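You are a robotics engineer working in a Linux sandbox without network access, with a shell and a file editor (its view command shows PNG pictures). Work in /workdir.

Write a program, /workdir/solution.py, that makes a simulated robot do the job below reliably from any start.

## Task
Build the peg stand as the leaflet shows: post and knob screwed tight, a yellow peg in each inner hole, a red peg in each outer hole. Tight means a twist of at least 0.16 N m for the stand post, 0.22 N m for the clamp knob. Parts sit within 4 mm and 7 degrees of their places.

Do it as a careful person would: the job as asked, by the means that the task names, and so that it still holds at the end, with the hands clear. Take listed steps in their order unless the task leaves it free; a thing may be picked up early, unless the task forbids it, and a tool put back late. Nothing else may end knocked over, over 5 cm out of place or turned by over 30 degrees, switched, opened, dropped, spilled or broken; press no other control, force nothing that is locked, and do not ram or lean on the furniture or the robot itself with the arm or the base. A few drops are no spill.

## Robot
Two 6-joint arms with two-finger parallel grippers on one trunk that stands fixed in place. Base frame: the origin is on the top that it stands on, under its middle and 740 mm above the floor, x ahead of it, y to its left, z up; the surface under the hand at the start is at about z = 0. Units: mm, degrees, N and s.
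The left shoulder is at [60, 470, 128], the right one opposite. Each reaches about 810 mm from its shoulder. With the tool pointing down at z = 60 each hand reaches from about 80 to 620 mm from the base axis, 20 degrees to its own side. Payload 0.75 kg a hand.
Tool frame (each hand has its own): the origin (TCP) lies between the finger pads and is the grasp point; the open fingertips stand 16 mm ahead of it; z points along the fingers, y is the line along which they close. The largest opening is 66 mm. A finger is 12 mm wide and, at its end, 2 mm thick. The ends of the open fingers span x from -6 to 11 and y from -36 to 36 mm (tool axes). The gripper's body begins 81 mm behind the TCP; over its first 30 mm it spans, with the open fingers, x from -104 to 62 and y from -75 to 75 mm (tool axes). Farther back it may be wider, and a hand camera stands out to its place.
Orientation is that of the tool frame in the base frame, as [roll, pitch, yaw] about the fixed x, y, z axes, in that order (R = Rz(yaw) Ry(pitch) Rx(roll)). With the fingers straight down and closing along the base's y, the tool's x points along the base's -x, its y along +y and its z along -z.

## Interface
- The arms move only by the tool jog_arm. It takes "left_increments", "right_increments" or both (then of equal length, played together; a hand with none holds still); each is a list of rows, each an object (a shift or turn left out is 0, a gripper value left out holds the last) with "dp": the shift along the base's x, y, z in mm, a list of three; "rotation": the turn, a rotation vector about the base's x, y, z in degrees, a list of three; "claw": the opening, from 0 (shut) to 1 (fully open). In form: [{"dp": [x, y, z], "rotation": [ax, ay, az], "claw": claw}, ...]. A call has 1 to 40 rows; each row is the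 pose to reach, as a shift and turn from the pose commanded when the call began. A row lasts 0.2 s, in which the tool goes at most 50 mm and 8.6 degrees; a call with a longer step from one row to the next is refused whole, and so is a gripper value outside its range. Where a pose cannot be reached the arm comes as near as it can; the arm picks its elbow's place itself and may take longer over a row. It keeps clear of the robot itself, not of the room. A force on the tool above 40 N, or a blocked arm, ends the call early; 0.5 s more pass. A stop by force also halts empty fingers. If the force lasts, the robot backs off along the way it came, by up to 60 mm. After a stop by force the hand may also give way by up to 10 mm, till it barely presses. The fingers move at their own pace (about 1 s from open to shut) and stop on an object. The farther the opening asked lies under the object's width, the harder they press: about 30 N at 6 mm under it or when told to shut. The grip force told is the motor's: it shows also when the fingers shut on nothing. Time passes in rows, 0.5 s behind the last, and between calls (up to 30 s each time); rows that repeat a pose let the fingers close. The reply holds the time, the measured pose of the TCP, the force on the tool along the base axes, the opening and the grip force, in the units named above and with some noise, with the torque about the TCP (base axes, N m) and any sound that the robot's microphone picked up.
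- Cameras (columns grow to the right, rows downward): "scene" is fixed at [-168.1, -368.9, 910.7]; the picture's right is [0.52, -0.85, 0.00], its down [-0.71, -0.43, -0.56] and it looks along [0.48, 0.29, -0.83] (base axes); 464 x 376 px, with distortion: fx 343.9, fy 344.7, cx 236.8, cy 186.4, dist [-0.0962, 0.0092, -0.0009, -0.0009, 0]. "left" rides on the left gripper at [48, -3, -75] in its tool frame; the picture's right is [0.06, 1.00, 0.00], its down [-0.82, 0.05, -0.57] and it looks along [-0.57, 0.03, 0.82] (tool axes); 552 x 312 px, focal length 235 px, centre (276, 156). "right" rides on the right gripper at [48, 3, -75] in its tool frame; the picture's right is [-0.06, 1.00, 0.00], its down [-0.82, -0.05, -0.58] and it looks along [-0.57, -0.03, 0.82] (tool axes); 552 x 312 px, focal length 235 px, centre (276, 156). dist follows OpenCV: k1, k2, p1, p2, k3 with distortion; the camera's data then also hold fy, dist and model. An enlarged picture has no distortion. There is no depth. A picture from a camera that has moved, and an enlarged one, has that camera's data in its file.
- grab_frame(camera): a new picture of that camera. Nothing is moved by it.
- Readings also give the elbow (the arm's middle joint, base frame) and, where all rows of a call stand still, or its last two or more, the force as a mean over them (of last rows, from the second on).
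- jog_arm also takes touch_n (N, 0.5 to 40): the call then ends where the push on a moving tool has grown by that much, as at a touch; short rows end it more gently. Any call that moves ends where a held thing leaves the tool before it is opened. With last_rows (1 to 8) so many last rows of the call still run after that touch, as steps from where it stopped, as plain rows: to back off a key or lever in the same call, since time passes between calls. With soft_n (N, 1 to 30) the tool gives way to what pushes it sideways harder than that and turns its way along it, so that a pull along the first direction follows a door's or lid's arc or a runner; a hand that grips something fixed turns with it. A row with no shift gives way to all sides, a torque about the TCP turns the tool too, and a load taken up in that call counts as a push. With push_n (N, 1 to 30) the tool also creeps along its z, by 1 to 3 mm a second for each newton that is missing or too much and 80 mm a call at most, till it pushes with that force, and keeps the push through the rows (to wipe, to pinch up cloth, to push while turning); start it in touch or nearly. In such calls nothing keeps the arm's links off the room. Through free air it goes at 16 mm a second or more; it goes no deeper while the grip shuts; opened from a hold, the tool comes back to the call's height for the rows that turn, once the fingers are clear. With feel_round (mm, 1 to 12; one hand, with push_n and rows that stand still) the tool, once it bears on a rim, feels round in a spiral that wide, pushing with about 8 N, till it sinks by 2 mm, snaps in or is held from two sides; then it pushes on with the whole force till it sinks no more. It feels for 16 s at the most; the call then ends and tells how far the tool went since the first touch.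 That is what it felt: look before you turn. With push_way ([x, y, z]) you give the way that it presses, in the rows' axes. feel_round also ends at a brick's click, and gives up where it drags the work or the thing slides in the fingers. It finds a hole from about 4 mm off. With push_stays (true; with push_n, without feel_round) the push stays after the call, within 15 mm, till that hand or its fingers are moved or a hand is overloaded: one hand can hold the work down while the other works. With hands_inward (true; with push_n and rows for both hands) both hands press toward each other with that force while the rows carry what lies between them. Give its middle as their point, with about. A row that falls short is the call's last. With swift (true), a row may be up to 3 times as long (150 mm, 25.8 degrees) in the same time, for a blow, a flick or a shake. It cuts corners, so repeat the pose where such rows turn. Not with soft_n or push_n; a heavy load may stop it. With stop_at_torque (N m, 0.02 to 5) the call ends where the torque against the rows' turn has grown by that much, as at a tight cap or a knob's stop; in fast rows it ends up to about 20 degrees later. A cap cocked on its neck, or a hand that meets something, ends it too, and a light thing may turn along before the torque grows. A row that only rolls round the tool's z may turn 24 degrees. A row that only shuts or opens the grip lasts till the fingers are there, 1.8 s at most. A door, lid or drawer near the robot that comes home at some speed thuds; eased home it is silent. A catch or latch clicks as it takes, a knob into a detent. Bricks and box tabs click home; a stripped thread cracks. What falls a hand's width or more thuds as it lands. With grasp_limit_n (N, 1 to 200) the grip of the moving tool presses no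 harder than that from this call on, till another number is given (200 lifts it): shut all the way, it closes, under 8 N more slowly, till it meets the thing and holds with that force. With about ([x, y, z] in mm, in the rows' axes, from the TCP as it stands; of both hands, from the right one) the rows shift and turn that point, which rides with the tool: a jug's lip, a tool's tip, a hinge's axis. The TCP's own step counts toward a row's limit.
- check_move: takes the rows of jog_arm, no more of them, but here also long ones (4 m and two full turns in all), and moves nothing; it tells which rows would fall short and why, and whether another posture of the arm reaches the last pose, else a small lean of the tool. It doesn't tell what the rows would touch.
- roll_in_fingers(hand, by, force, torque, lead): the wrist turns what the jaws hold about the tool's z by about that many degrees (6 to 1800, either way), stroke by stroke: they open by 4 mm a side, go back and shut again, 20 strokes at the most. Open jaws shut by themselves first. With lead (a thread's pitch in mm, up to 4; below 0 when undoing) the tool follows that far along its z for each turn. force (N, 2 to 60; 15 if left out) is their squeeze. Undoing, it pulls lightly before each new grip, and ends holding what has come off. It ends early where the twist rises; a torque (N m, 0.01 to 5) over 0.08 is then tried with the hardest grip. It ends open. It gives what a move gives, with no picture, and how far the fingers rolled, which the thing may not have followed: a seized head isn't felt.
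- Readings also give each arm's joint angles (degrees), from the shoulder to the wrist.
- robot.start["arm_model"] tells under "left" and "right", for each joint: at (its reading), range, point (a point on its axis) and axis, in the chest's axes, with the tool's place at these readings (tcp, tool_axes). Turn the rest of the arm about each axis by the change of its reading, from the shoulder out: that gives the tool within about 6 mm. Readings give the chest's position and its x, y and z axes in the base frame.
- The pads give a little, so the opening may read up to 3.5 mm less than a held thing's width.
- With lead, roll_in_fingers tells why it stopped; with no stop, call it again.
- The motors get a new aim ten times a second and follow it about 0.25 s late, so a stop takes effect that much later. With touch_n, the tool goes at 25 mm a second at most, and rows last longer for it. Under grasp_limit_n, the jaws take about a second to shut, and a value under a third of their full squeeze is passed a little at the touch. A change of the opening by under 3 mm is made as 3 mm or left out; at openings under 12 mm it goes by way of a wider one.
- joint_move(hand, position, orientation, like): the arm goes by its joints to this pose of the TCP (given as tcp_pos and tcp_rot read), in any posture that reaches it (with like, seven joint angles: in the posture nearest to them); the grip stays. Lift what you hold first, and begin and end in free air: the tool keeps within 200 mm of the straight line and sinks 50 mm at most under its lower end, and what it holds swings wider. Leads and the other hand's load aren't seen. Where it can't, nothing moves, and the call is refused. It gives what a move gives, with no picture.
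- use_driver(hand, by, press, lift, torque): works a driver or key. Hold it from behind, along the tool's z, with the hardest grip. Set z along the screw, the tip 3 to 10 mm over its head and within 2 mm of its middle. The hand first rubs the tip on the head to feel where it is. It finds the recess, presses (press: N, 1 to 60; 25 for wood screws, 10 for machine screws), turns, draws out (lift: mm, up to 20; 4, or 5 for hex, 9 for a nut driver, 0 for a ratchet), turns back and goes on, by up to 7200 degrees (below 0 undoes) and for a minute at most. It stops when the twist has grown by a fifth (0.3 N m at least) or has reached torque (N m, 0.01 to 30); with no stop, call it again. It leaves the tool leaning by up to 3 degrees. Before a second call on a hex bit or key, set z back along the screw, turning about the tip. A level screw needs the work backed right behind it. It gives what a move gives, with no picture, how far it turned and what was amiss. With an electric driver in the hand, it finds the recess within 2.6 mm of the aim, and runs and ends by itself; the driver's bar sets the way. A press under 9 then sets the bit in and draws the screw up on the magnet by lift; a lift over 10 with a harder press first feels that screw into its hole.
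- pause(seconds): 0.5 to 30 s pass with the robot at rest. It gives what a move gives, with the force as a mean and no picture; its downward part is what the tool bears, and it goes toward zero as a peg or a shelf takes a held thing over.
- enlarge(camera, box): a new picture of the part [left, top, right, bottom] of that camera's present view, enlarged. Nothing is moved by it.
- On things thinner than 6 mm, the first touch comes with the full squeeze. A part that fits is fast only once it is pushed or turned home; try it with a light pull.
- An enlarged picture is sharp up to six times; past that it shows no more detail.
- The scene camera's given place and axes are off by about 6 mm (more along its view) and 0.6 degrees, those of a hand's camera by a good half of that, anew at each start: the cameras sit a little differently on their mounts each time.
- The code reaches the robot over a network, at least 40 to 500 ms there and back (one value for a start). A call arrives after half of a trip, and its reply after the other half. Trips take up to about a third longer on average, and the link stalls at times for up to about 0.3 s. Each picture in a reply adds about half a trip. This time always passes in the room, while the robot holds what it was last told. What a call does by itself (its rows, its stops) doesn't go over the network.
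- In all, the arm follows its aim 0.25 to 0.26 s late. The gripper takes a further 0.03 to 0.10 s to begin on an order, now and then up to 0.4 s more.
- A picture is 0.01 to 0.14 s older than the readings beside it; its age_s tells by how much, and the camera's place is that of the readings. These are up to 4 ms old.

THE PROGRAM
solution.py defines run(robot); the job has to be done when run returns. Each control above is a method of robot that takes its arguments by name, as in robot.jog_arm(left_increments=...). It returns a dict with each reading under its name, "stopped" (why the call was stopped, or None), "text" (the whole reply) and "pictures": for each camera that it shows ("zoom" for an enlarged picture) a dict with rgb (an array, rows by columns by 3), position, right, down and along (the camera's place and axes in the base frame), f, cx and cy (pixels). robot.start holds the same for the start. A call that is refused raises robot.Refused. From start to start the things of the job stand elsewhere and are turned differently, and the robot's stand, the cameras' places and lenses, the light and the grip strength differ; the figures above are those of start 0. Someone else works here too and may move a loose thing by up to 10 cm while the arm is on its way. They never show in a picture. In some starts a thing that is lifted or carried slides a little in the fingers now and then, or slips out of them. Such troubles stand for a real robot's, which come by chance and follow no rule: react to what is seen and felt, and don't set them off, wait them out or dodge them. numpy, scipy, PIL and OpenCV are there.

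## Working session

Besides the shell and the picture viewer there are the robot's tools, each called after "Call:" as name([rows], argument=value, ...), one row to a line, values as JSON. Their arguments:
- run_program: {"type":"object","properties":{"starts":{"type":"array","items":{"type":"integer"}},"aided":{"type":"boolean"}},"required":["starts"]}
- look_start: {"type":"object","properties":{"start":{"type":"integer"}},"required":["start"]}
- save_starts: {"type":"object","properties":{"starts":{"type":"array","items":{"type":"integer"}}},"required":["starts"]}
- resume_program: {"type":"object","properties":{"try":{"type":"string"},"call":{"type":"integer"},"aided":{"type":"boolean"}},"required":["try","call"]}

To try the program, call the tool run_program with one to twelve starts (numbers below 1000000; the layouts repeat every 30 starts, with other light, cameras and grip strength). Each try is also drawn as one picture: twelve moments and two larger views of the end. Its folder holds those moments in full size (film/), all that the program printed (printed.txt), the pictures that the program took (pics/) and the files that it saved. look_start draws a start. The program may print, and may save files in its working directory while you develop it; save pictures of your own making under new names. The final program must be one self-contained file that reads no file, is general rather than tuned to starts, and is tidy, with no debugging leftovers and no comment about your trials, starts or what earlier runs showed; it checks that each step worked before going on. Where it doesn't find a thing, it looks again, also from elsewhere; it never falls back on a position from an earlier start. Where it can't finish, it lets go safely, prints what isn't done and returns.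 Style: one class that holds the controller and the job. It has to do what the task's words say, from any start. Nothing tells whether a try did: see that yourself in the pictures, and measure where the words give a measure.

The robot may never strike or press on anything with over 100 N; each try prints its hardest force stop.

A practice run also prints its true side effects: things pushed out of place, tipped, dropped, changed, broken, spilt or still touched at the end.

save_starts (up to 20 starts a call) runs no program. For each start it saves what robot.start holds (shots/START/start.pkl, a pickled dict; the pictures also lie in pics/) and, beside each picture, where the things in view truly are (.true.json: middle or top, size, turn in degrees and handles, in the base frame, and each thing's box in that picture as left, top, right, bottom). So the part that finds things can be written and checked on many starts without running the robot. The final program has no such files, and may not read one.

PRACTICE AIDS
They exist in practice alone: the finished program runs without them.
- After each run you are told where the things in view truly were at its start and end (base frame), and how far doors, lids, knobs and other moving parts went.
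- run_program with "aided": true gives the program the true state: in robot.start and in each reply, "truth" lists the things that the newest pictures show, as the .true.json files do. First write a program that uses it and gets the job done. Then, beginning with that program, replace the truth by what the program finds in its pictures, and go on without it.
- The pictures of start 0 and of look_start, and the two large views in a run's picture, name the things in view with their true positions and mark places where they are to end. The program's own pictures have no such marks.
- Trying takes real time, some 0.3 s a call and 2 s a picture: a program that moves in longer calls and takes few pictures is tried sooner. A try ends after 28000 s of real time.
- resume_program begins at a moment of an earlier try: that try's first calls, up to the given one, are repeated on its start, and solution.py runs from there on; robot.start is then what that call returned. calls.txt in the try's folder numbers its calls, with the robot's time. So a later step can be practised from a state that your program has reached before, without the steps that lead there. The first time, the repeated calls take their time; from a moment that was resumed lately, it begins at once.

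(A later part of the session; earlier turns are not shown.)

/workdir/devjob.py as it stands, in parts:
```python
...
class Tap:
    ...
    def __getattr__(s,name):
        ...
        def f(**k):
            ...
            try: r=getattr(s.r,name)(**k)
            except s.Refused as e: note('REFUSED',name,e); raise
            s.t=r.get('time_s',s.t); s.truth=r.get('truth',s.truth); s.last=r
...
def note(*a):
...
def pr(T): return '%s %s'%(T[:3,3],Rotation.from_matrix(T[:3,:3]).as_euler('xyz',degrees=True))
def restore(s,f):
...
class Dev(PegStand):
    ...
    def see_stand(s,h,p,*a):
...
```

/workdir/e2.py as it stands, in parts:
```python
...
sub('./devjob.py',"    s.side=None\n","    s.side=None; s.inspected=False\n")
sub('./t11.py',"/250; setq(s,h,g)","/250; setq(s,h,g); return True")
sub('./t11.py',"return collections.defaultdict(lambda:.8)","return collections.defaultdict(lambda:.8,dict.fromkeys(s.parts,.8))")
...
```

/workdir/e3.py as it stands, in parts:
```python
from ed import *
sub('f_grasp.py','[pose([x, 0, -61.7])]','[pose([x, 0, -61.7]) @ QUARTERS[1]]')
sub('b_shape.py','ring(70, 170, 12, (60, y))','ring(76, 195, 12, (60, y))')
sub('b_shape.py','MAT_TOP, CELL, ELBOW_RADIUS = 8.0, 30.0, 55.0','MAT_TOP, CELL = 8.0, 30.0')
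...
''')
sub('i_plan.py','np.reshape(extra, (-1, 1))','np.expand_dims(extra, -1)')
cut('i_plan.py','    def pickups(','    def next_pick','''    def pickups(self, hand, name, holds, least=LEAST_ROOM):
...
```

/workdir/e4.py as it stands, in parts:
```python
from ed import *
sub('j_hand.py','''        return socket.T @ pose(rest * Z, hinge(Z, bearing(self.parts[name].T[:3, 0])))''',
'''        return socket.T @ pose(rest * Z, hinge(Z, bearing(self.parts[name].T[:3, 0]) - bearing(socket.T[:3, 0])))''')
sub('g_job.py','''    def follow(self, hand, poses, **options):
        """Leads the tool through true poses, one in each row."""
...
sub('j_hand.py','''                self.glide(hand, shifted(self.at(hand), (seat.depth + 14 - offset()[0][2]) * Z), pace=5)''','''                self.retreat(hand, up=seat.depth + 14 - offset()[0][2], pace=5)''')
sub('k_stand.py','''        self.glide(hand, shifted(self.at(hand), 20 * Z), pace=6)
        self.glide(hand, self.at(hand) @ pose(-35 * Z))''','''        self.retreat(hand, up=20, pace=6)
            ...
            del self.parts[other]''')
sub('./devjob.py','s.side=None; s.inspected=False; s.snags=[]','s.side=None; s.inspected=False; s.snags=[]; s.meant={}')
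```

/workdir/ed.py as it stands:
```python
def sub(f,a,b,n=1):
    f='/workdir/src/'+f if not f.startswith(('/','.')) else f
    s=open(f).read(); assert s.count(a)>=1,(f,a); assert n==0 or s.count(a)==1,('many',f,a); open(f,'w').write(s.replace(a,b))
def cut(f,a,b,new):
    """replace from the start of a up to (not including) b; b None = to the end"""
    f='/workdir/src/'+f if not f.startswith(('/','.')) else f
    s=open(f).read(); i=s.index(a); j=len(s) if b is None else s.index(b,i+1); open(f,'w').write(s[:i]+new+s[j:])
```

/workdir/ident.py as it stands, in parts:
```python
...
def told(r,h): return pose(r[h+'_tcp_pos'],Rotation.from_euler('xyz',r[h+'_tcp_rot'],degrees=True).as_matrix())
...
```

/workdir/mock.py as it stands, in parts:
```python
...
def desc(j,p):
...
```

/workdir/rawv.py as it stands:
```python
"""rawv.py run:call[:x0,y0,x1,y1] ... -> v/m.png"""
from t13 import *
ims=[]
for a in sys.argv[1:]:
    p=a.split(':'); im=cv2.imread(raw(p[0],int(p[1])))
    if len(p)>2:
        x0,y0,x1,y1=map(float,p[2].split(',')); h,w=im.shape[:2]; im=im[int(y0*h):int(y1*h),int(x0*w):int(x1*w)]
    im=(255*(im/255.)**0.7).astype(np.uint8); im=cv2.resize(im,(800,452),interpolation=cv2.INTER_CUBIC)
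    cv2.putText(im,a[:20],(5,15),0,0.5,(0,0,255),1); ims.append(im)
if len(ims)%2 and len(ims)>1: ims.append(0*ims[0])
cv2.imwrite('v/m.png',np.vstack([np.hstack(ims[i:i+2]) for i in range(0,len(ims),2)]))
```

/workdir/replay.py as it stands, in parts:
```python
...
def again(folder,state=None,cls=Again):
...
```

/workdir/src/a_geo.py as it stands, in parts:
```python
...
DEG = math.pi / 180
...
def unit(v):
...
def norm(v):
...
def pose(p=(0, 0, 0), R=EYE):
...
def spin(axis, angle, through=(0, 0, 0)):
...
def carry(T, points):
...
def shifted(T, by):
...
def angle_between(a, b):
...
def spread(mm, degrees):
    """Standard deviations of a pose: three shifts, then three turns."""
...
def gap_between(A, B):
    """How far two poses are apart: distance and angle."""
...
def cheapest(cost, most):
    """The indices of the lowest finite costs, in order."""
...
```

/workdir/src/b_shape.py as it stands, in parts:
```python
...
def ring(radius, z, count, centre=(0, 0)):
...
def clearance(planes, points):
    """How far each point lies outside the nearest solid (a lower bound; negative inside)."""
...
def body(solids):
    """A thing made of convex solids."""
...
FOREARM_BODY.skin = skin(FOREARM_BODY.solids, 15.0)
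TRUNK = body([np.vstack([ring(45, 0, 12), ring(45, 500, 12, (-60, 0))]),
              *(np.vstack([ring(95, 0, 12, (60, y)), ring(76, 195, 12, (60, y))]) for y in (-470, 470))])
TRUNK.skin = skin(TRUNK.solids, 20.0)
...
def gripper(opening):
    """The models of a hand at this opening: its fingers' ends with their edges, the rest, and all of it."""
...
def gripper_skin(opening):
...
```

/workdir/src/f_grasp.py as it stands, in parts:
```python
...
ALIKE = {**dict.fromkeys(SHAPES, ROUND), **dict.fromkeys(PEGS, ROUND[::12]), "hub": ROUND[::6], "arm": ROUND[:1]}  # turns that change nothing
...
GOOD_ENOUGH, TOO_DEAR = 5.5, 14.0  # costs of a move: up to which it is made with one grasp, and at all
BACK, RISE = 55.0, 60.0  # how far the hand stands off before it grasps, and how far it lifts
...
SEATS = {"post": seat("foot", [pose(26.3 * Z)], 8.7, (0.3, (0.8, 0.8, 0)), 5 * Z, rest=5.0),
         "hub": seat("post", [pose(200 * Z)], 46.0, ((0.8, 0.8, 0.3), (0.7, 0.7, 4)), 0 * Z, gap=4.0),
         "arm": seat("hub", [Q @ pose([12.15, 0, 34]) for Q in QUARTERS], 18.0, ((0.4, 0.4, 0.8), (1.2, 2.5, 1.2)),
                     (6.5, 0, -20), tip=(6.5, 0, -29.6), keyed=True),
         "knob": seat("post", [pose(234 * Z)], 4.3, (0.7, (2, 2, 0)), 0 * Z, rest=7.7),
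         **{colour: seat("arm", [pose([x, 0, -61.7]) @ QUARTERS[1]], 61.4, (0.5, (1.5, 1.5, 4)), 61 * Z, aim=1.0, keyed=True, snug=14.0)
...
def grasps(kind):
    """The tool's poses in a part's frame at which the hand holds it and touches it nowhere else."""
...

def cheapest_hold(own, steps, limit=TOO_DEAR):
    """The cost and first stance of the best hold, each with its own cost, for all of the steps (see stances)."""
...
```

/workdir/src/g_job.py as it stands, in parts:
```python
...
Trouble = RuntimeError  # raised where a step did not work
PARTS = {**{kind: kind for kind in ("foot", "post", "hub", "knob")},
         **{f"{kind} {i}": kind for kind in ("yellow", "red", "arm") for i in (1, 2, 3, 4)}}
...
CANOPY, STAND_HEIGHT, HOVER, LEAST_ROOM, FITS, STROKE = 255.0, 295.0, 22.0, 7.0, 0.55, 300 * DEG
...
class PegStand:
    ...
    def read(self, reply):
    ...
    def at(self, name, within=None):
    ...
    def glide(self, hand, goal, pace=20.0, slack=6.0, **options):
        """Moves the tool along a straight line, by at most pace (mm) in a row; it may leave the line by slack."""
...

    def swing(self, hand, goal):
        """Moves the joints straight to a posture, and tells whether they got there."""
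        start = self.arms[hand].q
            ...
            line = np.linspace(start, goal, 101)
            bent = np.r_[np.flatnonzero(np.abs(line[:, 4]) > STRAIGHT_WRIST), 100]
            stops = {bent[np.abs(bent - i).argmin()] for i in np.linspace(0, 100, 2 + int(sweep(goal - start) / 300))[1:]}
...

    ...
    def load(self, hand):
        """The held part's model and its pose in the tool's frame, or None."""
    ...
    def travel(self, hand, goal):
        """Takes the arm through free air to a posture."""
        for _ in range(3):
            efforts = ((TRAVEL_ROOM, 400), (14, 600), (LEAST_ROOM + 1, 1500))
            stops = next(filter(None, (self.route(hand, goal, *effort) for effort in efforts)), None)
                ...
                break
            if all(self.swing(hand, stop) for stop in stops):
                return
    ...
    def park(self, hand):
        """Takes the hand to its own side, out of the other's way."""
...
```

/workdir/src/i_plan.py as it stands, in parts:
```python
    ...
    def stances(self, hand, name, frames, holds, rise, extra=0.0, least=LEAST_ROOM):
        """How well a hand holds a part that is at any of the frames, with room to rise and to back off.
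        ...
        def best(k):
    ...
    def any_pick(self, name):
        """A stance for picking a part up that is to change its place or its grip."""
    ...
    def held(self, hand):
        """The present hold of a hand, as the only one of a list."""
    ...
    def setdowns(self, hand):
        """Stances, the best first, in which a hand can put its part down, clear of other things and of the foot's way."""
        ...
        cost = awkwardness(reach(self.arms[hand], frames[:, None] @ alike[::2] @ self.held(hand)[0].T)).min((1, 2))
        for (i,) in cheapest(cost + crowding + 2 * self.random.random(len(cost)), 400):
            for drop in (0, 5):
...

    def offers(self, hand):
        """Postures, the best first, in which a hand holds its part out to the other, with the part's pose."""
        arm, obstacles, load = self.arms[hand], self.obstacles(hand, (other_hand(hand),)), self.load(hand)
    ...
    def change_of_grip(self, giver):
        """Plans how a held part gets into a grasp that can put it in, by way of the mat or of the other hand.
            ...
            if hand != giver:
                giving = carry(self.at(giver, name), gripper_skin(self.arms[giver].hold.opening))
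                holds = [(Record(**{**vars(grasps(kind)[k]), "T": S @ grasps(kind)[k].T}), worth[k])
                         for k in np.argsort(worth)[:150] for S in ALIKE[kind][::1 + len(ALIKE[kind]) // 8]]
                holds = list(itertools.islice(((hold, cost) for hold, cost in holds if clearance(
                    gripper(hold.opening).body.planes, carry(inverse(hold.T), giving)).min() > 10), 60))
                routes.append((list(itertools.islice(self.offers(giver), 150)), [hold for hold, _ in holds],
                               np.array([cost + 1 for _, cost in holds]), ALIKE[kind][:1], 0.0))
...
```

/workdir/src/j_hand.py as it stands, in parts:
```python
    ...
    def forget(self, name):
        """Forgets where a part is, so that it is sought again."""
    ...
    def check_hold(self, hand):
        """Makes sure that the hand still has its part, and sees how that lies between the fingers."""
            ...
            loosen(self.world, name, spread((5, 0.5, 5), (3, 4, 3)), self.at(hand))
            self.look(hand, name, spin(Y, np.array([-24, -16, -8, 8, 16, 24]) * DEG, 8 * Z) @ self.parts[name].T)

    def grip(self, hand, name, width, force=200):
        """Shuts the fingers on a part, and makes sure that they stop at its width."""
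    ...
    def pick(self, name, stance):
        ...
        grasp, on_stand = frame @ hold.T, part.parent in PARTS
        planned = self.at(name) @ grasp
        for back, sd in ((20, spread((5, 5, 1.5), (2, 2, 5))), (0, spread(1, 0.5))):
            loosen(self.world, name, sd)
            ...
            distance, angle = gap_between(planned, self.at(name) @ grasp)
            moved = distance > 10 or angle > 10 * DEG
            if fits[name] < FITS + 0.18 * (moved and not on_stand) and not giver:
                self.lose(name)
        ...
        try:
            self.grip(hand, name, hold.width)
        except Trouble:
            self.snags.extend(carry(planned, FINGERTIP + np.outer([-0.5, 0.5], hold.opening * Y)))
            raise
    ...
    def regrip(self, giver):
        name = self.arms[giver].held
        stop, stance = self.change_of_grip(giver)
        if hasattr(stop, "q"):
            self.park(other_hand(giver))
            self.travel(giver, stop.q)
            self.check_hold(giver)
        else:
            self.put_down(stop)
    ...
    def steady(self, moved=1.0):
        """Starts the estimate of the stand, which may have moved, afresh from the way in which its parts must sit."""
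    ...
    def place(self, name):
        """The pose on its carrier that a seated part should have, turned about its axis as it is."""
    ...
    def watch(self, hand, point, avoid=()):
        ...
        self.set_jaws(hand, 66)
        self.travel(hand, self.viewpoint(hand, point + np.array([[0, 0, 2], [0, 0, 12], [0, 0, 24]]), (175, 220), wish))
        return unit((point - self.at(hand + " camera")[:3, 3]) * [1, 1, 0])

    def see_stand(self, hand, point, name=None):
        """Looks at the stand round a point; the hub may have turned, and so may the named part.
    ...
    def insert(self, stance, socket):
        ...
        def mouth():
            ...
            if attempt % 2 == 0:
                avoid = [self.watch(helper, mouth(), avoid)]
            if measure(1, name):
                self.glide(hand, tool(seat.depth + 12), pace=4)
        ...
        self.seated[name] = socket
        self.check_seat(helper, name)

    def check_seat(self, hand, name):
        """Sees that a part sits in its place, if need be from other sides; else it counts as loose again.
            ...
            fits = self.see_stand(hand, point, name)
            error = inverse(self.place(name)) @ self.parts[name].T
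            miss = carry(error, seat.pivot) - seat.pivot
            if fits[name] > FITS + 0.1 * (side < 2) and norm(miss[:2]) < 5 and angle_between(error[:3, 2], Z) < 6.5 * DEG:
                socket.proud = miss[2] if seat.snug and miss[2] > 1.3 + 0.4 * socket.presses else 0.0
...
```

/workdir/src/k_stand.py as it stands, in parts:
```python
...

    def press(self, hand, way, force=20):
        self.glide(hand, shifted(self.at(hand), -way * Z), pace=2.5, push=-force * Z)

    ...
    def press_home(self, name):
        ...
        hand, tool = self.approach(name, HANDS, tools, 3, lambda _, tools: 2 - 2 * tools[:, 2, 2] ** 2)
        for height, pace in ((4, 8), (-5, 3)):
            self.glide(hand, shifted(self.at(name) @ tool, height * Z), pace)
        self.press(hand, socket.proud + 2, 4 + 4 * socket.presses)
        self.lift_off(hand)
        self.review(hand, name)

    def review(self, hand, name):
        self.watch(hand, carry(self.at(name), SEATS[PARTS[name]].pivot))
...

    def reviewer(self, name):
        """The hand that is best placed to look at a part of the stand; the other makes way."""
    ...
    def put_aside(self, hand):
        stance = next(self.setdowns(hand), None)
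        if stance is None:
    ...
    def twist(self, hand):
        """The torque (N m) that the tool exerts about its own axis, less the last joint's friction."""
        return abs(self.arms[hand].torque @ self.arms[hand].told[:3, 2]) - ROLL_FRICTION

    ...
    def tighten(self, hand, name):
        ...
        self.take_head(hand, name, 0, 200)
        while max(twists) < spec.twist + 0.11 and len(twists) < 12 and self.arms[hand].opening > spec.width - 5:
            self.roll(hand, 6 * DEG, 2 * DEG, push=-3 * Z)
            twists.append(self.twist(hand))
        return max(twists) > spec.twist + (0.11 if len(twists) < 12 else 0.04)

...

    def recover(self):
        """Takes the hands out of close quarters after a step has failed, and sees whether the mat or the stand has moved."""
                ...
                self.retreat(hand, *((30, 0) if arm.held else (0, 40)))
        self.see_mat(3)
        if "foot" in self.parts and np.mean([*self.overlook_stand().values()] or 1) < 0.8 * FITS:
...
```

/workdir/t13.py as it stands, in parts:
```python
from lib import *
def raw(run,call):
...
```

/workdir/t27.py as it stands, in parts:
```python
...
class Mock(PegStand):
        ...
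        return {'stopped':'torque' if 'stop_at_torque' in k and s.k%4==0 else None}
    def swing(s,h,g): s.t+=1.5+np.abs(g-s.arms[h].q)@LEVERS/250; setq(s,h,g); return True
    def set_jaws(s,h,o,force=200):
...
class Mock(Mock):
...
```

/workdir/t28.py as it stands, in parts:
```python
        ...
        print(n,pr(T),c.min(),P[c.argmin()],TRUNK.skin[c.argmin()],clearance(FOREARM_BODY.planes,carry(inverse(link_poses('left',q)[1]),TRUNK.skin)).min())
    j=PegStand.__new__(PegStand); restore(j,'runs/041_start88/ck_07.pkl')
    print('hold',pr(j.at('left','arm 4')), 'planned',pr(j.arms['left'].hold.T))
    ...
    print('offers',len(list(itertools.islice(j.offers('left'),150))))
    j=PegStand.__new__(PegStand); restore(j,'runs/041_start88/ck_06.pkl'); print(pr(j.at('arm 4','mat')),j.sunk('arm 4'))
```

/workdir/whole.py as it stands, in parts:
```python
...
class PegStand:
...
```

```bash
cd /workdir; cat > t33.py <<'E'
import re,sys,glob,numpy as np
np.set_printoptions(precision=1,suppress=True)
rows=[]
for d in sorted(sum((glob.glob(f'runs/{r}_*') for r in sys.argv[1:]),[])):
    txt=open(d+'/log.txt').read(); parts=re.split(r'(?=\[\d+ \d+s\] STEP )',txt)
    for a,b in zip(parts,parts[1:]):
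        if 'STEP press_home' not in b[:60]: continue
        pat=r'((?:yellow|red) \d) true \[(.*?)\] tilt (\S+) yaw'
        pre=re.findall(pat,a); post=re.findall(pat,b); g=re.findall(r'glide (.) \[(.*?)\] err \[(.*?)\] \[(.*?)\] F \[(.*?)\]',b); q=re.search(r'approach \[(.*?)\]',b)
        if not(pre and post and len(g)>=4): continue
        f=lambda s:np.array(s.split(),float); base=243 if pre[-1][0][0]=='y' else 241
        tip=re.findall(r'tip \[(.*?)\] lean \[(.*?)\]',b)[0]
        rows.append((int(post[0][2]),'%s %s %s %d/%s>%d/%s lean %s e1 %s e2 %s e3 %s q3 %.0f'%(d[5:].replace('start',''),pre[-1][0][0],g[0][0],f(pre[-1][1])[2]-base,pre[-1][2],f(post[0][1])[2]-base,post[0][2],f(tip[1]),f(g[0][2]),f(g[1][2]),f(g[2][2]),f(q.group(1))[2])))
for t,r in sorted(rows,key=lambda r:-r[0])[:30]: print(re.sub(' +',' ',r).replace('[ ','['))
E
python t33.py 038 041
```

```text
041_63 y r 5/2>3/10 lean [-3.4 5.6] e1 [0.5 0.1 0.2] e2 [0.1 0.4 1.2] e3 [-0.9 -2.4 3.1] q3 46
041_111 y r 4/2>1/6 lean [-4.2 -0.7] e1 [-1.8 0.4 -1.3] e2 [1. -0.1 1.2] e3 [-1. -1.5 2.2] q3 36
038_60 r l 5/4>1/5 lean [-2.4 0.7] e1 [-0.1 0.3 0. ] e2 [-3. -1.4 0.7] e3 [-0.3 1.1 0.2] q3 64
038_60 r l 5/2>5/4 lean [-4.4 -0.3] e1 [-2.7 0.8 -1.7] e2 [2. 1.1 0.5] e3 [-0.8 0.7 4.6] q3 58
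038_64 r l 4/3>1/4 lean [-1.7 1.1] e1 [1. -0.6 -0.4] e2 [-1.6 -0.9 0.6] e3 [-0.3 1.6 -0.2] q3 39
038_71 r l 3/2>0/4 lean [1.2 0.4] e1 [1. 1.2 1. ] e2 [-1.1 -0.8 0.8] e3 [-0.2 0.8 -0.2] q3 54
038_75 y l 4/1>2/4 lean [-1.6 3. ] e1 [-2.1 1.1 -0.5] e2 [2.1 0.2 1.8] e3 [-0.9 1.9 2.3] q3 48
041_111 y l 4/2>0/4 lean [2.6 1.6] e1 [-0.9 -1.5 -3.5] e2 [0.4 1.8 2.1] e3 [0.1 2.1 0.4] q3 49
041_85 y l 6/2>0/4 lean [-1.8 2.2] e1 [-0.1 2.4 -0.4] e2 [-1.3 -0.5 0.7] e3 [-0.5 1.1 2.2] q3 38
038_64 y r 4/2>3/3 lean [-2.3 -2.1] e1 [3. -2. -2.9] e2 [-1. 1.2 1.4] e3 [0.2 -0.3 3.3] q3 40
038_64 r l 7/2>4/3 lean [0. 0.] e1 [-2.3 -0.5 0.3] e2 [1.5 1.4 1.2] e3 [0.1 0.3 3.7] q3 66
038_71 r l 6/1>1/3 lean [-3.8 0.8] e1 [-1.5 0.7 -0.5] e2 [0.5 0. 1. ] e3 [-1. 0.6 1. ] q3 60
038_73 r l 4/1>1/3 lean [0.1 1.2] e1 [-0.7 -1.4 -2.1] e2 [0.3 -0.8 0.1] e3 [-0.6 1.5 0.8] q3 49
041_109 y l 4/2>0/3 lean [-2.8 2.2] e1 [-1.2 -0.4 -1. ] e2 [-0.2 -0.3 1.2] e3 [-0.1 0.9 1.6] q3 36
041_84 y r 2/3>0/3 lean [-1.6 1.1] e1 [-0.3 -2.4 -0.7] e2 [-0.1 1. 1.5] e3 [-0.2 -1. 1. ] q3 49
038_61 y r 4/0>0/2 lean [-2.9 -0.6] e1 [-1.2 -0.5 -1. ] e2 [0.5 0.6 1.6] e3 [-0.4 -0.7 0.7] q3 35
038_71 r l 7/2>3/2 lean [-0.6 1.1] e1 [-2.3 2.2 0.4] e2 [0.6 1.2 1.4] e3 [0. 0.6 0.9] q3 48
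038_73 r l 4/2>2/2 lean [-3.1 0.5] e1 [-0.5 -0.3 -1.2] e2 [-1.1 -1. 1. ] e3 [-0.6 1.5 1.8] q3 59
038_77 y l 5/1>2/2 lean [-0.3 0.2] e1 [1.3 1.2 -1.1] e2 [-0.9 0.1 1.5] e3 [-0.7 0.8 2.3] q3 68
041_107 y l 2/1>0/2 lean [-0.1 -0.5] e1 [-1.1 -1.6 -2.4] e2 [1.6 0.2 1.4] e3 [-0.6 1.4 1.2] q3 40
041_109 r l 4/2>0/2 lean [0.5 0.5] e1 [-1.4 -0.2 -1.7] e2 [0.4 0.3 0.8] e3 [0.1 1.1 1.1] q3 56
041_111 r l 3/3>0/2 lean [0.2 0.1] e1 [-1.8 -0.3 -1.2] e2 [2.3 0.2 0.7] e3 [-0.6 1.3 0.3] q3 62
041_111 r l 10/3>0/2 lean [0.9 2.7] e1 [-2.1 -0.1 -1.9] e2 [1.2 -0.8 1.6] e3 [-0.3 2.2 -0.5] q3 52
041_112 y l 2/2>-1/2 lean [0.8 0.5] e1 [-0.4 1.4 -2.4] e2 [-0.6 -1.1 1.2] e3 [0. 1.6 1. ] q3 49
041_112 r l 2/1>0/2 lean [-0.6 1. ] e1 [-0.6 0.2 -0.4] e2 [0.6 -0.9 0.1] e3 [-0.4 1.3 -0.1] q3 65
041_112 r r 3/2>0/2 lean [1.4 -1.2] e1 [-2. -0. 1.3] e2 [1.3 -1.5 0.5] e3 [-0.1 -0.9 0.6] q3 54
041_63 y r 1/3>0/2 lean [-0.3 -0.9] e1 [0.6 -0.5 2.1] e2 [0.8 0.7 0.6] e3 [-0.6 0.1 1.6] q3 49
041_63 r r 3/3>0/2 lean [-0.7 -0.8] e1 [0.4 -2.4 0.8] e2 [-0.2 1.5 -1. ] e3 [0. -0.4 3.4] q3 53
041_66 r l 3/1>0/2 lean [0.6 0.6] e1 [-0.1 -0.4 0.3] e2 [0.7 1.6 0.6] e3 [-0.2 0.6 0.5] q3 67
041_70 r l 4/1>0/2 lean [0.5 0.3] e1 [2.1 -0.2 -1.2] e2 [-1.5 0.2 0.5] e3 [-0.1 1.2 1.1] q3 52
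```

```bash
cd /workdir; cat > t34.py <<'E'
import re,sys,glob,numpy as np
np.set_printoptions(precision=1,suppress=True)
P=[];A=[]
for d in sorted(sum((glob.glob(f'runs/{r}_*') for r in sys.argv[1:]),[])):
    parts=re.split(r'(?=\[\d+ \d+s\] STEP )',open(d+'/log.txt').read())
    for b in parts:
        if not re.search('yellow|red',b[:60]) or 'TROUBLE' in b: continue
        p=re.findall(r'(?:yellow|red) \d true \[.*?\] tilt (\S+) yaw.*dtilt (\S+)',b); a=re.findall(r'arm \d true \[.*?\] tilt (\S+) yaw.*dtilt (\S+) \| tip \[(.*?)\] lean \[(.*?)\]',b)
        if p and a: P.append([*map(float,p[-1]),*map(float,a[-1][:2]),*map(float,a[-1][3].split()),'press' in b[:60]])
P=np.array(P)
for t in np.unique(P[:,0]): m=P[:,0]==t; print(t,m.sum(),'dtilt',P[m,1].mean().round(1),P[m,1].std().round(1),'max est',(P[m,1]+t).max().round(1),'lean',np.hypot(*P[m,4:6].T).mean().round(1),np.hypot(*P[m,4:6].T).max().round(1))
print('arm tilt',np.unique(P[:,2],return_counts=True),P[:,3].mean(),P[:,3].std()); print('lean mean',P[:,4:6].mean(0),P[:,4:6].std(0))
E
python t34.py 038 041; python rawv.py 041_start63:556 041_start63:566 041_start111:613 041_start63:542
```

```text
0.0 9 dtilt 1.1 0.3 max est 1.4 lean 2.2 3.1
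1.0 81 dtilt 0.6 0.6 max est 3.7 lean 1.9 4.8
2.0 99 dtilt 0.3 0.5 max est 3.6 lean 1.9 4.2
3.0 26 dtilt 0.2 0.6 max est 4.2 lean 2.7 4.6
4.0 6 dtilt -1.4 0.9 max est 3.6 lean 2.8 4.4
5.0 1 dtilt -3.2 0.0 max est 1.8 lean 2.5 2.5
6.0 1 dtilt -0.6 0.0 max est 5.4 lean 4.3 4.3
arm tilt (array([1., 2.]), array([ 82, 141])) 0.02242152466367713 0.5132674386443808
lean mean [-0.4  0.5] [1.7 1.5]
```

View /workdir/v/m.png

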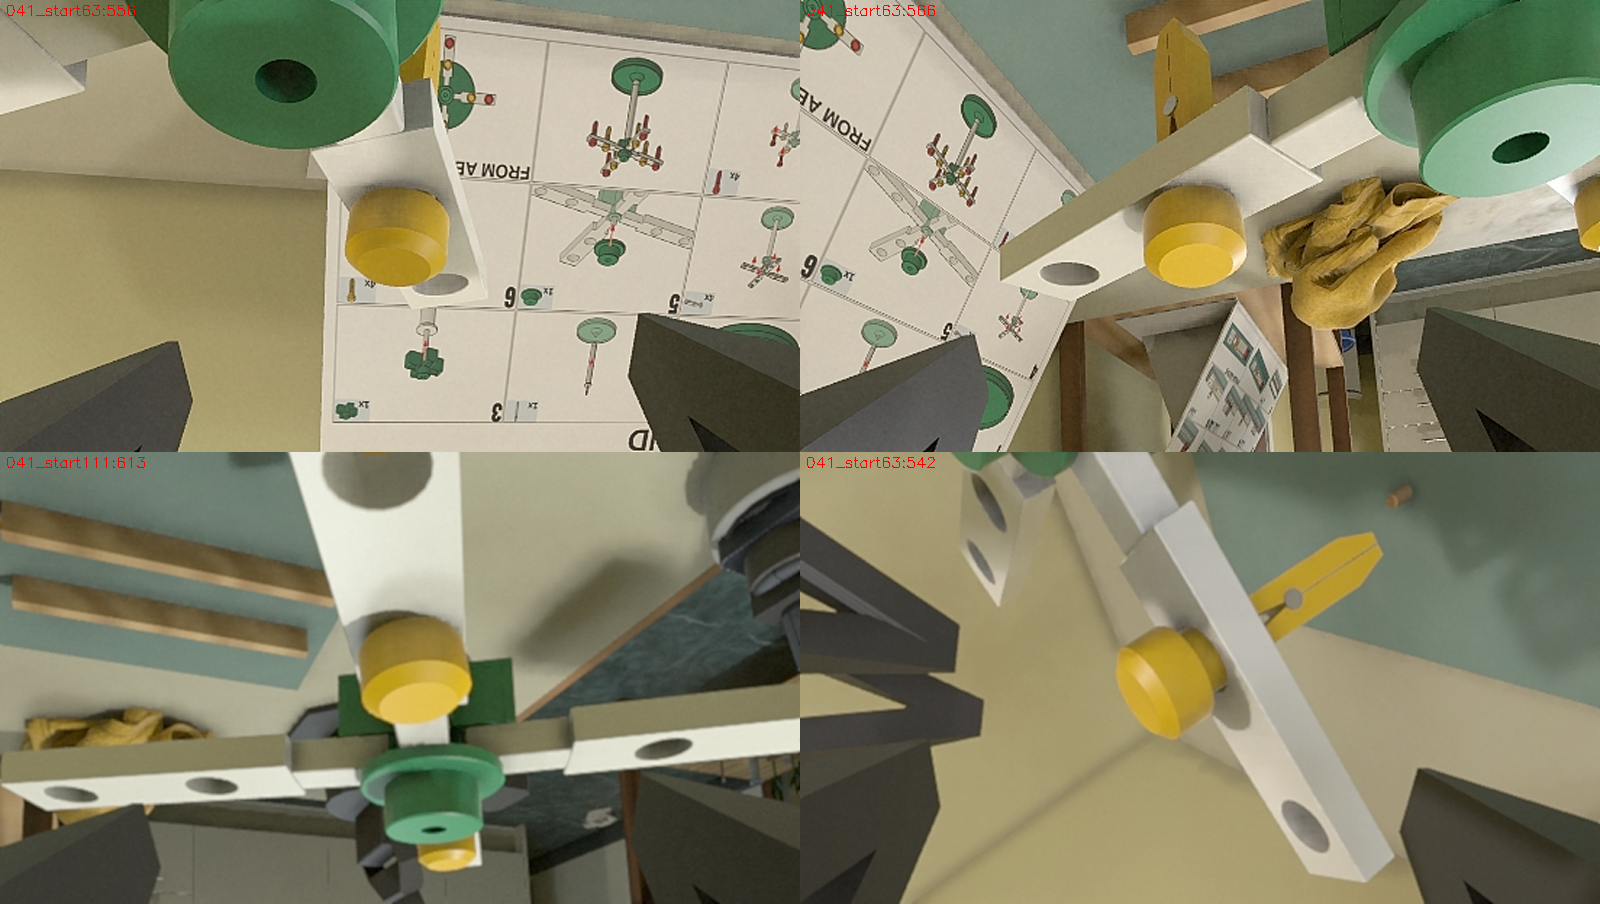

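```bash
cd /workdir; ./lg 041_start66 636 648 150 | grep -v "yaws\|see s\|jaws\|see [lr]" | sed -E 's/arm . true.*\| //' | cut -c1-150;  ./lg 041_start109 812 826 150 | grep -v "yaws\|see s\|jaws\|glide" | sed -E 's/arm . true.*\| //' | cut -c1-150
```

```text
[637 1138s] glide r [0. 0. 60.] err [-1. 0.2 -2.5] [-0.1 0.5 -0.] F [0.1 0.5 -5.2] 
[638 1138s] red 2 true [345. -186. 104.] tilt 1 yaw -85 err [-1.2 -0.3 1.2] dtilt 1.6
[638 1138s] picked, slip [-0.1 0.5 -0.3] [-0.1 -1.3 0.8]
[638 1138s] INSERT red 2 right arm 1 0 cost 1.3
[640 1140s] REFUSED joint_move it found no way there; nothing moved
[643 1143s] REFUSED joint_move it found no way there; nothing moved
[644 1143s] REFUSED joint_move it found no way there; nothing moved
[644 1143s] TROUBLE no free way for the right hand ['fit_part', 'insert', 'insert', 'travel', 'travel']
[647 1144s] STEP fit_part ('red',)
[647 1144s] INSERT red 2 right arm 4 0 cost 0.2
[813 1388s] see r f642 chi 2 r2:84 mat [80, 86]
[813 1388s] red 2 true [246. -262. 46.] tilt 0 yaw -98 err [-2.2 -0.5 -0.6] dtilt 0.2
[817 1393s] see r f547 chi 1 r2:84 mat [87, 61, 88]
[817 1393s] red 2 true [246. -261. 106.] tilt 1 yaw -98 err [-2. -1.2 -0.2] dtilt -0.6
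[817 1393s] picked, slip [-0.2 -0. -1.1] [0.7 0.1 0.]
[817 1393s] INSERT red 2 right arm 2 0 cost 0.1
[820 1401s] travel r insert [41.1 -0.6 68.3 28.7 92.4 128.7] calls 3 miss 2.8 cpu 0.1
[821 1401s] see r f542 chi 6 foot:84 y2:83 r2:86 mat [84, 78]
[821 1401s] red 2 true [295. -134. 327.] tilt 0 yaw 170 err [-2.8 0.4 -0.1] dtilt 0.6
[824 1409s] travel l watch [-79.1 23.2 47. 23.2 70. -63.] calls 2 miss 6.9 cpu 0.1
[825 1409s] see l f495 chi 9 y2:82 r2:87 arm2:85 mat [87]
[825 1409s] red 2 true [295. -134. 327.] tilt 0 yaw 170 err [-1.9 -0.5 0.4] dtilt 1.5
[825 1409s] tip [4.1 0.8 85.1] lean [-0.7 2.2] sd [1. 0.7 0.5]
[825 1409s] TROUBLE the red 2 lies otherwise in the hand than planned ['fit_part', 'insert', 'insert', 'measure']
```

```bash
cd /workdir; python cl.py 041_start66 637 644; sed -n '638,646p' runs/041_start66/calls.txt | cut -c1-330; grep -c REFUSED runs/0{38,40,41}_*/log.txt | grep -v ":0"; grep -h REFUSED runs/0{38,40,41}_*/log.txt | cut -d' ' -f3- | sort | uniq -c
```

```text
637 jog_a r 8 [ 30. -10. 137. -90. -29.  74.] [ 341. -191.  150.] F [ 0.  0. -5.] 23.3 trunk 84 [ 186. -388.  279.] True 
639 joint r 0 [ 36. -11. 126. -75. -14.  62.] [ 400. -164.  237.] F [ 1. -1. -2.] 23.3 trunk 118 [ 222. -377.  309.] True 
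641 jog_a r 7 [ 21. -20. 122. -86. -16.  73.] [ 447. -264.  330.] F [ 1.  1. -0.] 23.3 trunk 137 [ 239. -384.  332.] False 
642 joint r 0 [ 23. -19. 120. -83. -13.  71.] [ 451. -254.  341.] F [-6. -5. -0.] 23.3 trunk 143 [ 241. -371.  338.] False 
638 1138.2 s enlarge
639 1140.0 s joint_move
640 1142.3 s jog_arm
641 1143.2 s joint_move
642 1144.5 s jog_arm
643 1144.7 s enlarge
644 1145.2 s enlarge
645 1148.2 s jog_arm
646 1149.6 s joint_move
runs/038_start64/log.txt:1
runs/038_start72/log.txt:2
runs/038_start77/log.txt:14
runs/040_start65/log.txt:1
runs/040_start87/log.txt:1
runs/041_start66/log.txt:3
runs/041_start78/log.txt:1
runs/041_start84/log.txt:1
runs/041_start85/log.txt:1
     25 REFUSED joint_move it found no way there; nothing moved
```

```bash
cd /workdir; cp -r src src_bak6; cat > e5.py <<'E'
from ed import *
# hops
sub('g_job.py','''    def swing(self, hand, goal):
        """Moves the joints straight to a posture, and tells whether they got there."""''','''    def swing(self, hand, goal, least_bend=STRAIGHT_WRIST):
        """Moves the joints straight to a posture, halting only where the wrist is bent, and tells whether they got there."""''')
sub('g_job.py','np.abs(line[:, 4]) > STRAIGHT_WRIST), 100]','np.abs(line[:, 4]) > least_bend), 100]')
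sub('g_job.py','''        for _ in range(3):
            efforts =''','''        for least_bend in STRAIGHT_WRIST + np.arange(0, 40, 10) * DEG:
            efforts =''')
sub('g_job.py','self.swing(hand, stop) for stop in stops','self.swing(hand, stop, least_bend) for stop in stops')
sub('./devjob.py',"note('REFUSED',name,e); raise","note('REFUSED',name,e,np.array(k.get('like',[])),np.array(k.get('position',[]))); s.n-=1; raise")
# the robot's own guard round its bases
sub('b_shape.py','''TRUNK = body([np.vstack([ring(45, 0, 12), ring(45, 500, 12, (-60, 0))]),
              *(np.vstack([ring(95, 0, 12, (60, y)), ring(76, 195, 12, (60, y))]) for y in (-470, 470))])''','''TRUNK = body([np.vstack([ring(45, 0, 12), ring(45, 500, 12, (-60, 0))]),
              *(np.vstack([ring(100, 0, 12, (60, y)), ring(90, 195, 12, (60, y))]) for y in (-470, 470))])''')
# holds
sub('j_hand.py','spin(Y, np.array([-24, -16, -8, 8, 16, 24]) * DEG, 8 * Z)','spin(Y, np.r_[-48:0:8, 8:49:8] * DEG, 8 * Z)')
sub('j_hand.py','''        planned = self.at(name) @ grasp
''','''        planned = stance.frame @ hold.T
''')
sub('j_hand.py','''            moved = distance > 10 or angle > 10 * DEG
''','''            moved = distance > (30 if giver else 10) or angle > 10 * DEG
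''')
sub('j_hand.py','''        try:
            self.grip(hand, name, hold.width)
''','''        try:
            if gap_between(self.at(hand), self.at(name) @ grasp)[0] > 7:
                raise Trouble(f"the {hand} hand does not get to the {name}")
            self.grip(hand, name, hold.width)
''')
sub('j_hand.py','''        name = self.arms[giver].held
        stop, stance = self.change_of_grip(giver)
        if hasattr(stop, "q"):
            self.park(other_hand(giver))
            self.travel(giver, stop.q)
            self.check_hold(giver)
''','''        """Takes the held part anew, off the mat or with the other hand."""
        name, hold = self.arms[giver].held, self.held(giver)[0].T
        self.park(other_hand(giver))
        stop, stance = self.change_of_grip(giver)
        if hasattr(stop, "q"):
            self.travel(giver, stop.q)
            self.check_hold(giver)
            if np.greater(gap_between(hold, self.at(giver, name)), (5, 6 * DEG)).any():
                raise Trouble(f"the {name} has shifted in the fingers")
''')
sub('i_plan.py','''                giving = carry(self.at(giver, name), gripper_skin(self.arms[giver].hold.opening))
                holds = [(Record(**{**vars(grasps(kind)[k]), "T": S @ grasps(kind)[k].T}), worth[k])
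                         for k in np.argsort(worth)[:150] for S in ALIKE[kind][::1 + len(ALIKE[kind]) // 8]]
                holds = list(itertools.islice(((hold, cost) for hold, cost in holds if clearance(
                    gripper(hold.opening).body.planes, carry(inverse(hold.T), giving)).min() > 10), 60))
''','''                holds = [(Record(**{**vars(grasps(kind)[k]), "T": S @ grasps(kind)[k].T}), worth[k])
                         for k in np.argsort(worth)[:150] for S in ALIKE[kind][::1 + len(ALIKE[kind]) // 8]]
                holds = ((hold, cost, room_between(hold, self.held(giver)[0], 10)) for hold, cost in holds)
                holds = list(itertools.islice(((hold, cost + max(0, 18 - room) / 4) for hold, cost, room in holds if room > 10), 60))
''')
sub('f_grasp.py','''def cheapest_hold(''','''def room_between(first, second, least):
    """The clearance between two hands that hold one part, also while either comes or goes; any value under least will do."""
    room, points = np.inf, gripper_skin(second.opening)
    for backs in ((0, 0), (18, 0), (0, 18), (36, 0), (0, 36), (BACK, 0), (0, BACK)):
        T = pose(backs[0] * Z) @ inverse(first.T) @ second.T @ pose(-backs[1] * Z)
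        if room > least:
            room = min(room, clearance(gripper(first.opening).body.planes, carry(T, points)).min())
    return room


def cheapest_hold(''')
cut('i_plan.py','''        for (i,) in cheapest(cost + crowding + 2''','''
    def offers''','''        order = list(cheapest(np.minimum(cost, TOO_DEAR) + crowding + 2 * self.random.random(len(cost)), 400))
        for drops in ((0, 5), (20,), (45,)):
            found = None
            for (i,) in order:
                for drop in drops:
                    stance = self.stances(hand, name, shifted(frames[i], drop * Z) @ alike, self.held(hand), RISE,
                                          crowding[i] + min(drop, 5), LEAST_ROOM - 2).best(0)
                    if stance:
                        found = Record(**{**vars(stance), "frame": shifted(stance.frame, -drop * Z), "drop": drop})
                        yield found
                        break
            if found:
                return
''')
# seats
cut('j_hand.py','''    def check_seat(self, hand, name):''','''            error = inverse(self.place(name))''','''    def check_seat(self, hand, name, in_view=False):
        """Sees that a part sits in its place, if need be from other sides; else it counts as loose again.

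        Of a snug part, it notes how far that still has to be pressed. Pressing may tilt it, which takes two views to see."""
        seat, socket = SEATS[PARTS[name]], self.seated[name]
        pressed, avoid, socket.proud = socket.presses > 0, [self.at(socket.on)[:3, 0]] * (seat.on == "arm"), 0.0
        for side in range(3):
            self.steady(2 + side)
            loosen(self.world, name, spread((1, 1, 4), (2 + 2 * pressed, 2 + 2 * pressed, 0)))
            point = carry(self.at(name), seat.pivot)
            for _ in range(1 + pressed):
                if not in_view:
                    self.watch(hand, point, avoid)
                avoid.append(self.sight_line(hand, point))
                fits, in_view = self.see_stand(hand, point, name), False
''')
sub('j_hand.py','''            if fits[name] > FITS + 0.1 * (side < 2) and norm(miss[:2]) < 5 and angle_between(error[:3, 2], Z) < 6.5 * DEG:''',
'''            upright = angle_between(error[:3, 2], Z) < (6.5 - pressed * (side < 2)) * DEG
            if fits[name] > FITS + 0.1 * (side < 2) and norm(miss[:2]) < 5 and upright:''')
sub('j_hand.py','''        self.check_seat(helper, name)''','''        self.check_seat(helper, name, in_view=True)''')
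sub('j_hand.py','''(175, 220), wish))
        return unit(''','''(175, 220), wish))

    def sight_line(self, hand, point):
        return unit(''')
sub('j_hand.py','''                avoid = [self.watch(helper, mouth(), avoid)]''','''                self.watch(helper, mouth(), avoid)
                avoid = [self.sight_line(helper, mouth())]''')
cut('k_stand.py','''    def review(self, hand, name):''','''    def reviewer''','')
sub('k_stand.py','self.review(','self.check_seat(',0)
sub('k_stand.py','''    def press(self, hand, way, force=20):
        self.glide(hand, shifted(self.at(hand), -way * Z), pace=2.5, push=-force * Z)''','''    def press(self, hand, way, force=20, outward=0.0):
        """Presses down; outward makes up for the tool's drift toward the shoulder."""
        shift = outward * unit((self.at(hand)[:3, 3] - SHOULDER[hand]) * [1, 1, 0]) - way * Z
        self.glide(hand, shifted(self.at(hand), shift), pace=2.5, push=-force * Z)''')
sub('k_stand.py','''        for height, pace in ((4, 8), (-5, 3)):
            self.glide(hand, shifted(self.at(name) @ tool, height * Z), pace)
        self.press(hand, socket.proud + 2, 4 + 4 * socket.presses)''','''        for height, pace in ((9, 8), (2, 3)):
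            self.glide(hand, shifted(self.at(name) @ tool, height * Z), pace)
        self.glide(hand, shifted(self.at(hand), ((self.at(name) @ tool - self.at(hand))[2, 3] - 5) * Z), 3)
        self.press(hand, socket.proud + 2, 4 + 4 * socket.presses, outward=1.2)''')
# screws
sub('k_stand.py','''        """The torque (N m) that the tool exerts about its own axis, less the last joint's friction."""
        return abs(self.arms[hand].torque @ self.arms[hand].told[:3, 2]) - ROLL_FRICTION''','''        """The torque (N m) with which the tool tightens a screw, less the last joint's friction."""
        return -self.arms[hand].torque @ self.arms[hand].told[:3, 2] - ROLL_FRICTION''')
sub('k_stand.py','spec.twist + 0.11 and len(twists) < 12','spec.twist + 0.14 and len(twists) < 14')
sub('k_stand.py','(0.11 if len(twists) < 12 else 0.04)','(0.14 if len(twists) < 14 else 0.06)')
# backing out
cut('k_stand.py','''    def recover(self):''','''        self.see_mat(3)''','''    def back_out(self, hand):
        """Takes a hand out of close quarters, back along its fingers or up, where that gives it more room."""
        arm, obstacles, T = self.arms[hand], self.obstacles(hand), self.at(hand)
        for way in (Z, -T[:3, 2])[::1 if arm.held else -1]:
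            postures = [edge_toward(arm, shifted(T, length * way), arm.q)[0] for length in (0, 12, 24, 36)]
            now, *rooms = (self.room(hand, q, obstacles, load=self.load(hand)) for q in postures)
            if now < 12 and min(rooms) > now - 3 and rooms[-1] > now - 1:
                return self.glide(hand, shifted(T, 36 * way), pace=8, slack=np.inf)

    def recover(self):
        """Frees the hands after a step has failed, and sees whether the mat or the stand has moved."""
        for hand, arm in sorted(self.arms.items(), key=lambda item: bool(item[1].held)):
            if arm.held:
                self.set_jaws(hand, 0)
                if arm.opening < 6:
                    self.forget(arm.held)
            self.back_out(hand)
''')
E
python e5.py; grep -n "def cheapest" -A6 src/a_geo.py; cat > t35.py <<'E'
from mock import *
j=PegStand.__new__(PegStand); restore(j,'runs/041_start88/ck_07.pkl')
t=time.time(); S=list(itertools.islice(j.setdowns('left'),40)); print('setdowns',len(S),S and S[0].drop,time.time()-t)
t=time.time(); a,b=j.change_of_grip('left'); print(a.cost,getattr(a,'drop',None),b.cost,b.hand,time.time()-t)
j=PegStand.__new__(PegStand); restore(j,'runs/041_start88/ck_06.pkl'); st=j.any_pick('arm 4'); print(desc(j,st),pr(st.frame@st.hold.T))
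E
export OMP_NUM_THREADS=1; python t35.py; python t27.py 19 13
```

```text
119:def cheapest(cost, most):
120-    """The indices of the lowest finite costs, in order."""
121-    order = np.argsort(cost, axis=None)[:most]
122-    return zip(*np.unravel_index(order[np.isfinite(cost.flat[order])], cost.shape))
123-
124-
125-def pointing(azimuth, tilt=0.0, roll=0.0):
setdowns 40 45 2.573087453842163
6.212824942153434 45 7.078544187822287 right 4.520261764526367
l0.0(t90 w11) [143.5 351.3  26.9] [-160.2  -16.7   76.7]Traceback (most recent call last):
  File "/workdir/t27.py", line 40, in <module>
    try: step()
         ~~~~^^
  File "/workdir/t27.py", line 22, in slide_stand
    def slide_stand(s,*a): s.out.append('slide'); super().slide_stand(*a)
                                                  ~~~~~~~~~~~~~~~~~~~^^^^
  File "/workdir/whole.py", line 2110, in slide_stand
    hand, tool = self.approach("foot", HANDS, tools, width + 22, at_the_end)
                 ~~~~~~~~~~~~~^^^^^^^^^^^^^^^^^^^^^^^^^^^^^^^^^^^^^^^^^^^^^^
  File "/workdir/whole.py", line 1977, in approach
    self.travel(stance.hand, stance.backed)
    ~~~~~~~~~~~^^^^^^^^^^^^^^^^^^^^^^^^^^^^
  File "/workdir/whole.py", line 1302, in travel
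    if all(self.swing(hand, stop, least_bend) for stop in stops):
       ~~~^^^^^^^^^^^^^^^^^^^^^^^^^^^^^^^^^^^^^^^^^^^^^^^^^^^^^^
  File "/workdir/whole.py", line 1302, in <genexpr>
    if all(self.swing(hand, stop, least_bend) for stop in stops):
           ~~~~~~~~~~^^^^^^^^^^^^^^^^^^^^^^^^
TypeError: Mock.swing() takes 3 positional arguments but 4 were given
```

```bash
cd /workdir; python - <<'E'
from ed import *
sub('i_plan.py','np.minimum(cost, TOO_DEAR) + crowding','cost + crowding')
sub('i_plan.py','((0, 5), (20,), (45,))','((0, 5), (15, 30), (45,))')
sub('./t11.py','def swing(s,h,g)','def swing(s,h,g,*a)'); sub('./t27.py','def swing(s,h,g)','def swing(s,h,g,*a)')
E
export OMP_NUM_THREADS=1; python t27.py 19; timeout 540 python t11.py 13 16 26 4 5 12 21 23 22 8 11 15 17 2 | cut -c1-330
```

```text
13 slide Al0.0(t0 w27) down slide Pr0.0(t90) >0.0 screw Hl0.1(t20 w58) >0.2 Al1.4(t170 w27) Ar0.0(t30 w27) >0.1 Al0.0(t30 w27) >0.2 Al0.0(t20 w27) >0.1 Al0.0(t10 w27) >0.0 Kr0.0(t40 w32) >0.0 screw slide . . . . . . . . | sim 1345 pics 181 cpu 27
16 slide Pr0.3(t60) >0.2 screw Hl0.0(t30 w58) >0.0 Al1.0(t10 w27) >0.0 Al0.0(t10 w27) >0.5 Al0.8(t0 w27) down Al2.4(t20 w27) >0.0 Al0.0(t30 w27) >0.1 Kr0.1(t50 w32) >0.0 screw slide . . . . . . . . | sim 1274 pics 177 cpu 35
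26 slide Al0.5(t10 w27) down slide Pr0.0(t100) >0.0 screw Hl0.0(t10 w58) >0.1 Al0.4(t180 w27) Ar0.0(t30 w27) >0.2 Al0.2(t10 w27) >0.7 Al0.9(t10 w27) >0.0 Al0.0(t20 w27) >0.0 Kr0.0(t40 w32) >0.0 screw slide . . . . . . . . | sim 1307 pics 181 cpu 26
4 slide Pr0.6(t90) >0.0 screw Hr0.6(t40 w58) >0.6 Al0.0(t90 w11) >0.0 Al1.3(t0 w27) >0.0 Al0.0(t10 w27) >0.2 Al0.0(t20 w27) >0.0 Kr0.0(t40 w32) >0.0 screw slide . . . . . . . . | sim 1276 pics 173 cpu 22
5 slide Pr0.0(t80) >0.0 screw Hl0.4(t20 w58) >0.3 Al1.2(t90 w11) >0.2 Al0.8(t50 w27) >0.0 Al0.0(t90 w11) >0.0 Al0.0(t10 w27) >0.0 Kr0.0(t40 w32) >0.0 screw slide . . . . . . . . | sim 1258 pics 173 cpu 24
12 slide Al0.0(t0 w27) down slide Pl0.3(t90) >0.0 screw Hl0.3(t10 w58) >0.1 Al0.4(t90 w11) >0.1 Al1.0(t0 w27) >0.1 Al0.0(t0 w27) >0.5 Al0.0(t20 w27) >0.0 Kr0.0(t40 w32) >0.0 screw slide . . . . . . . . | sim 1284 pics 177 cpu 22
21 slide Pr0.0(t90) >0.0 screw Hr1.3(t50 w58) >0.1 Al0.5(t10 w27) >0.2 Al0.4(t20 w27) >0.0 Al0.0(t90 w11) >0.4 Al0.1(t20 w27) >0.1 Kr0.1(t50 w32) >0.0 screw slide . . . . . . . . | sim 1278 pics 173 cpu 62
23 slide Al0.0(t90 w11) down slide Al0.0(t0 w27) down slide Pr0.0(t100) >0.0 screw Hl0.1(t20 w58) >0.0 Al0.6(t10 w27) >0.0 Al0.2(t90 w11) >0.4 Al0.0(t30 w27) >0.3 Al0.0(t30 w27) >0.2 Kr0.1(t50 w32) >0.0 screw slide . . . . . . . . | sim 1354 pics 181 cpu 42
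22 slide Al0.4(t10 w27) down slide Hl0.0(t0 w17) down slide Pr0.7(t100) >0.0 screw Hl0.6(t10 w58) >0.1 Al1.4(t20 w27) >0.3 Al0.4(t10 w27) >0.0 Al0.2(t20 w27) >0.0 Al0.0(t10 w27) >0.6 Kr0.1(t50 w32) >0.0 screw slide . . . . . . . . | sim 1357 pics 181 cpu 49
8 slide Pr0.0(t90) >0.0 screw Hl0.4(t10 w58) >0.1 Al0.1(t30 w27) >0.1 Al0.0(t30 w27) >0.1 Al0.0(t20 w27) >0.0 Al0.0(t20 w27) >0.0 Kr0.0(t40 w32) >0.0 screw slide . . . . . . . . | sim 1261 pics 173 cpu 23
11 slide Al0.0(t0 w27) down slide Pr0.0(t90) >0.0 screw Hl0.3(t20 w58) >0.0 Al0.1(t30 w27) >0.1 Al0.3(t20 w27) >0.0 Al0.0(t30 w27) >0.2 Al0.0(t10 w27) >0.0 Kr0.0(t40 w32) >0.0 screw slide . . . . . . . . | sim 1309 pics 177 cpu 23
15 slide Al0.5(t10 w27) down slide Pl0.0(t90) >0.0 screw Hl0.6(t20 w58) >0.1 Al0.0(t30 w27) >0.1 Al0.4(t0 w27) >0.6 Al0.8(t30 w27) >0.0 Al0.0(t20 w27) >0.0 Kr0.1(t50 w32) >0.0 screw slide . . . . . . . . | sim 1308 pics 177 cpu 44
17 slide Pl0.1(t60) >0.2 screw Hr0.2(t60 w58) >0.2 Al0.2(t10 w27) >0.0 Al0.9(t30 w27) >0.0 Al0.0(t10 w27) >0.2 Al0.0(t10 w27) >0.0 Kr0.1(t50 w32) >0.0 screw slide . . . . . . . . | sim 1255 pics 173 cpu 29
2 slide Al0.0(t0 w27) down slide Pr0.9(t90) >0.0 screw Hl0.1(t10 w58) >0.2 Al1.4(t0 w27) >0.6 Al0.9(t20 w27) >0.0 Al1.2(t20 w27) >0.0 Al0.2(t10 w27) >0.3 Kr0.1(t50 w32) >0.0 screw slide . . . . . . . . | sim 1324 pics 177 cpu 32Traceback (most recent call last):
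  File "/workdir/t27.py", line 40, in <module>
    try: step()
         ~~~~^^
  File "/workdir/whole.py", line 1959, in fit_part
    return self.insert(*min(options, key=lambda option: option[0])[1:])
           ~~~~~~~~~~~^^^^^^^^^^^^^^^^^^^^^^^^^^^^^^^^^^^^^^^^^^^^^^^^^
  File "/workdir/t27.py", line 21, in insert
    def insert(s,st,so): s.out.append('>%.1f'%st.cost); super().insert(st,so)
                                                        ~~~~~~~~~~~~~~^^^^^^^
  File "/workdir/whole.py", line 1914, in insert
    self.check_seat(helper, name, in_view=True)
    ~~~~~~~~~~~~~~~^^^^^^^^^^^^^^^^^^^^^^^^^^^^
TypeError: Mock.check_seat() got an unexpected keyword argument 'in_view'
```

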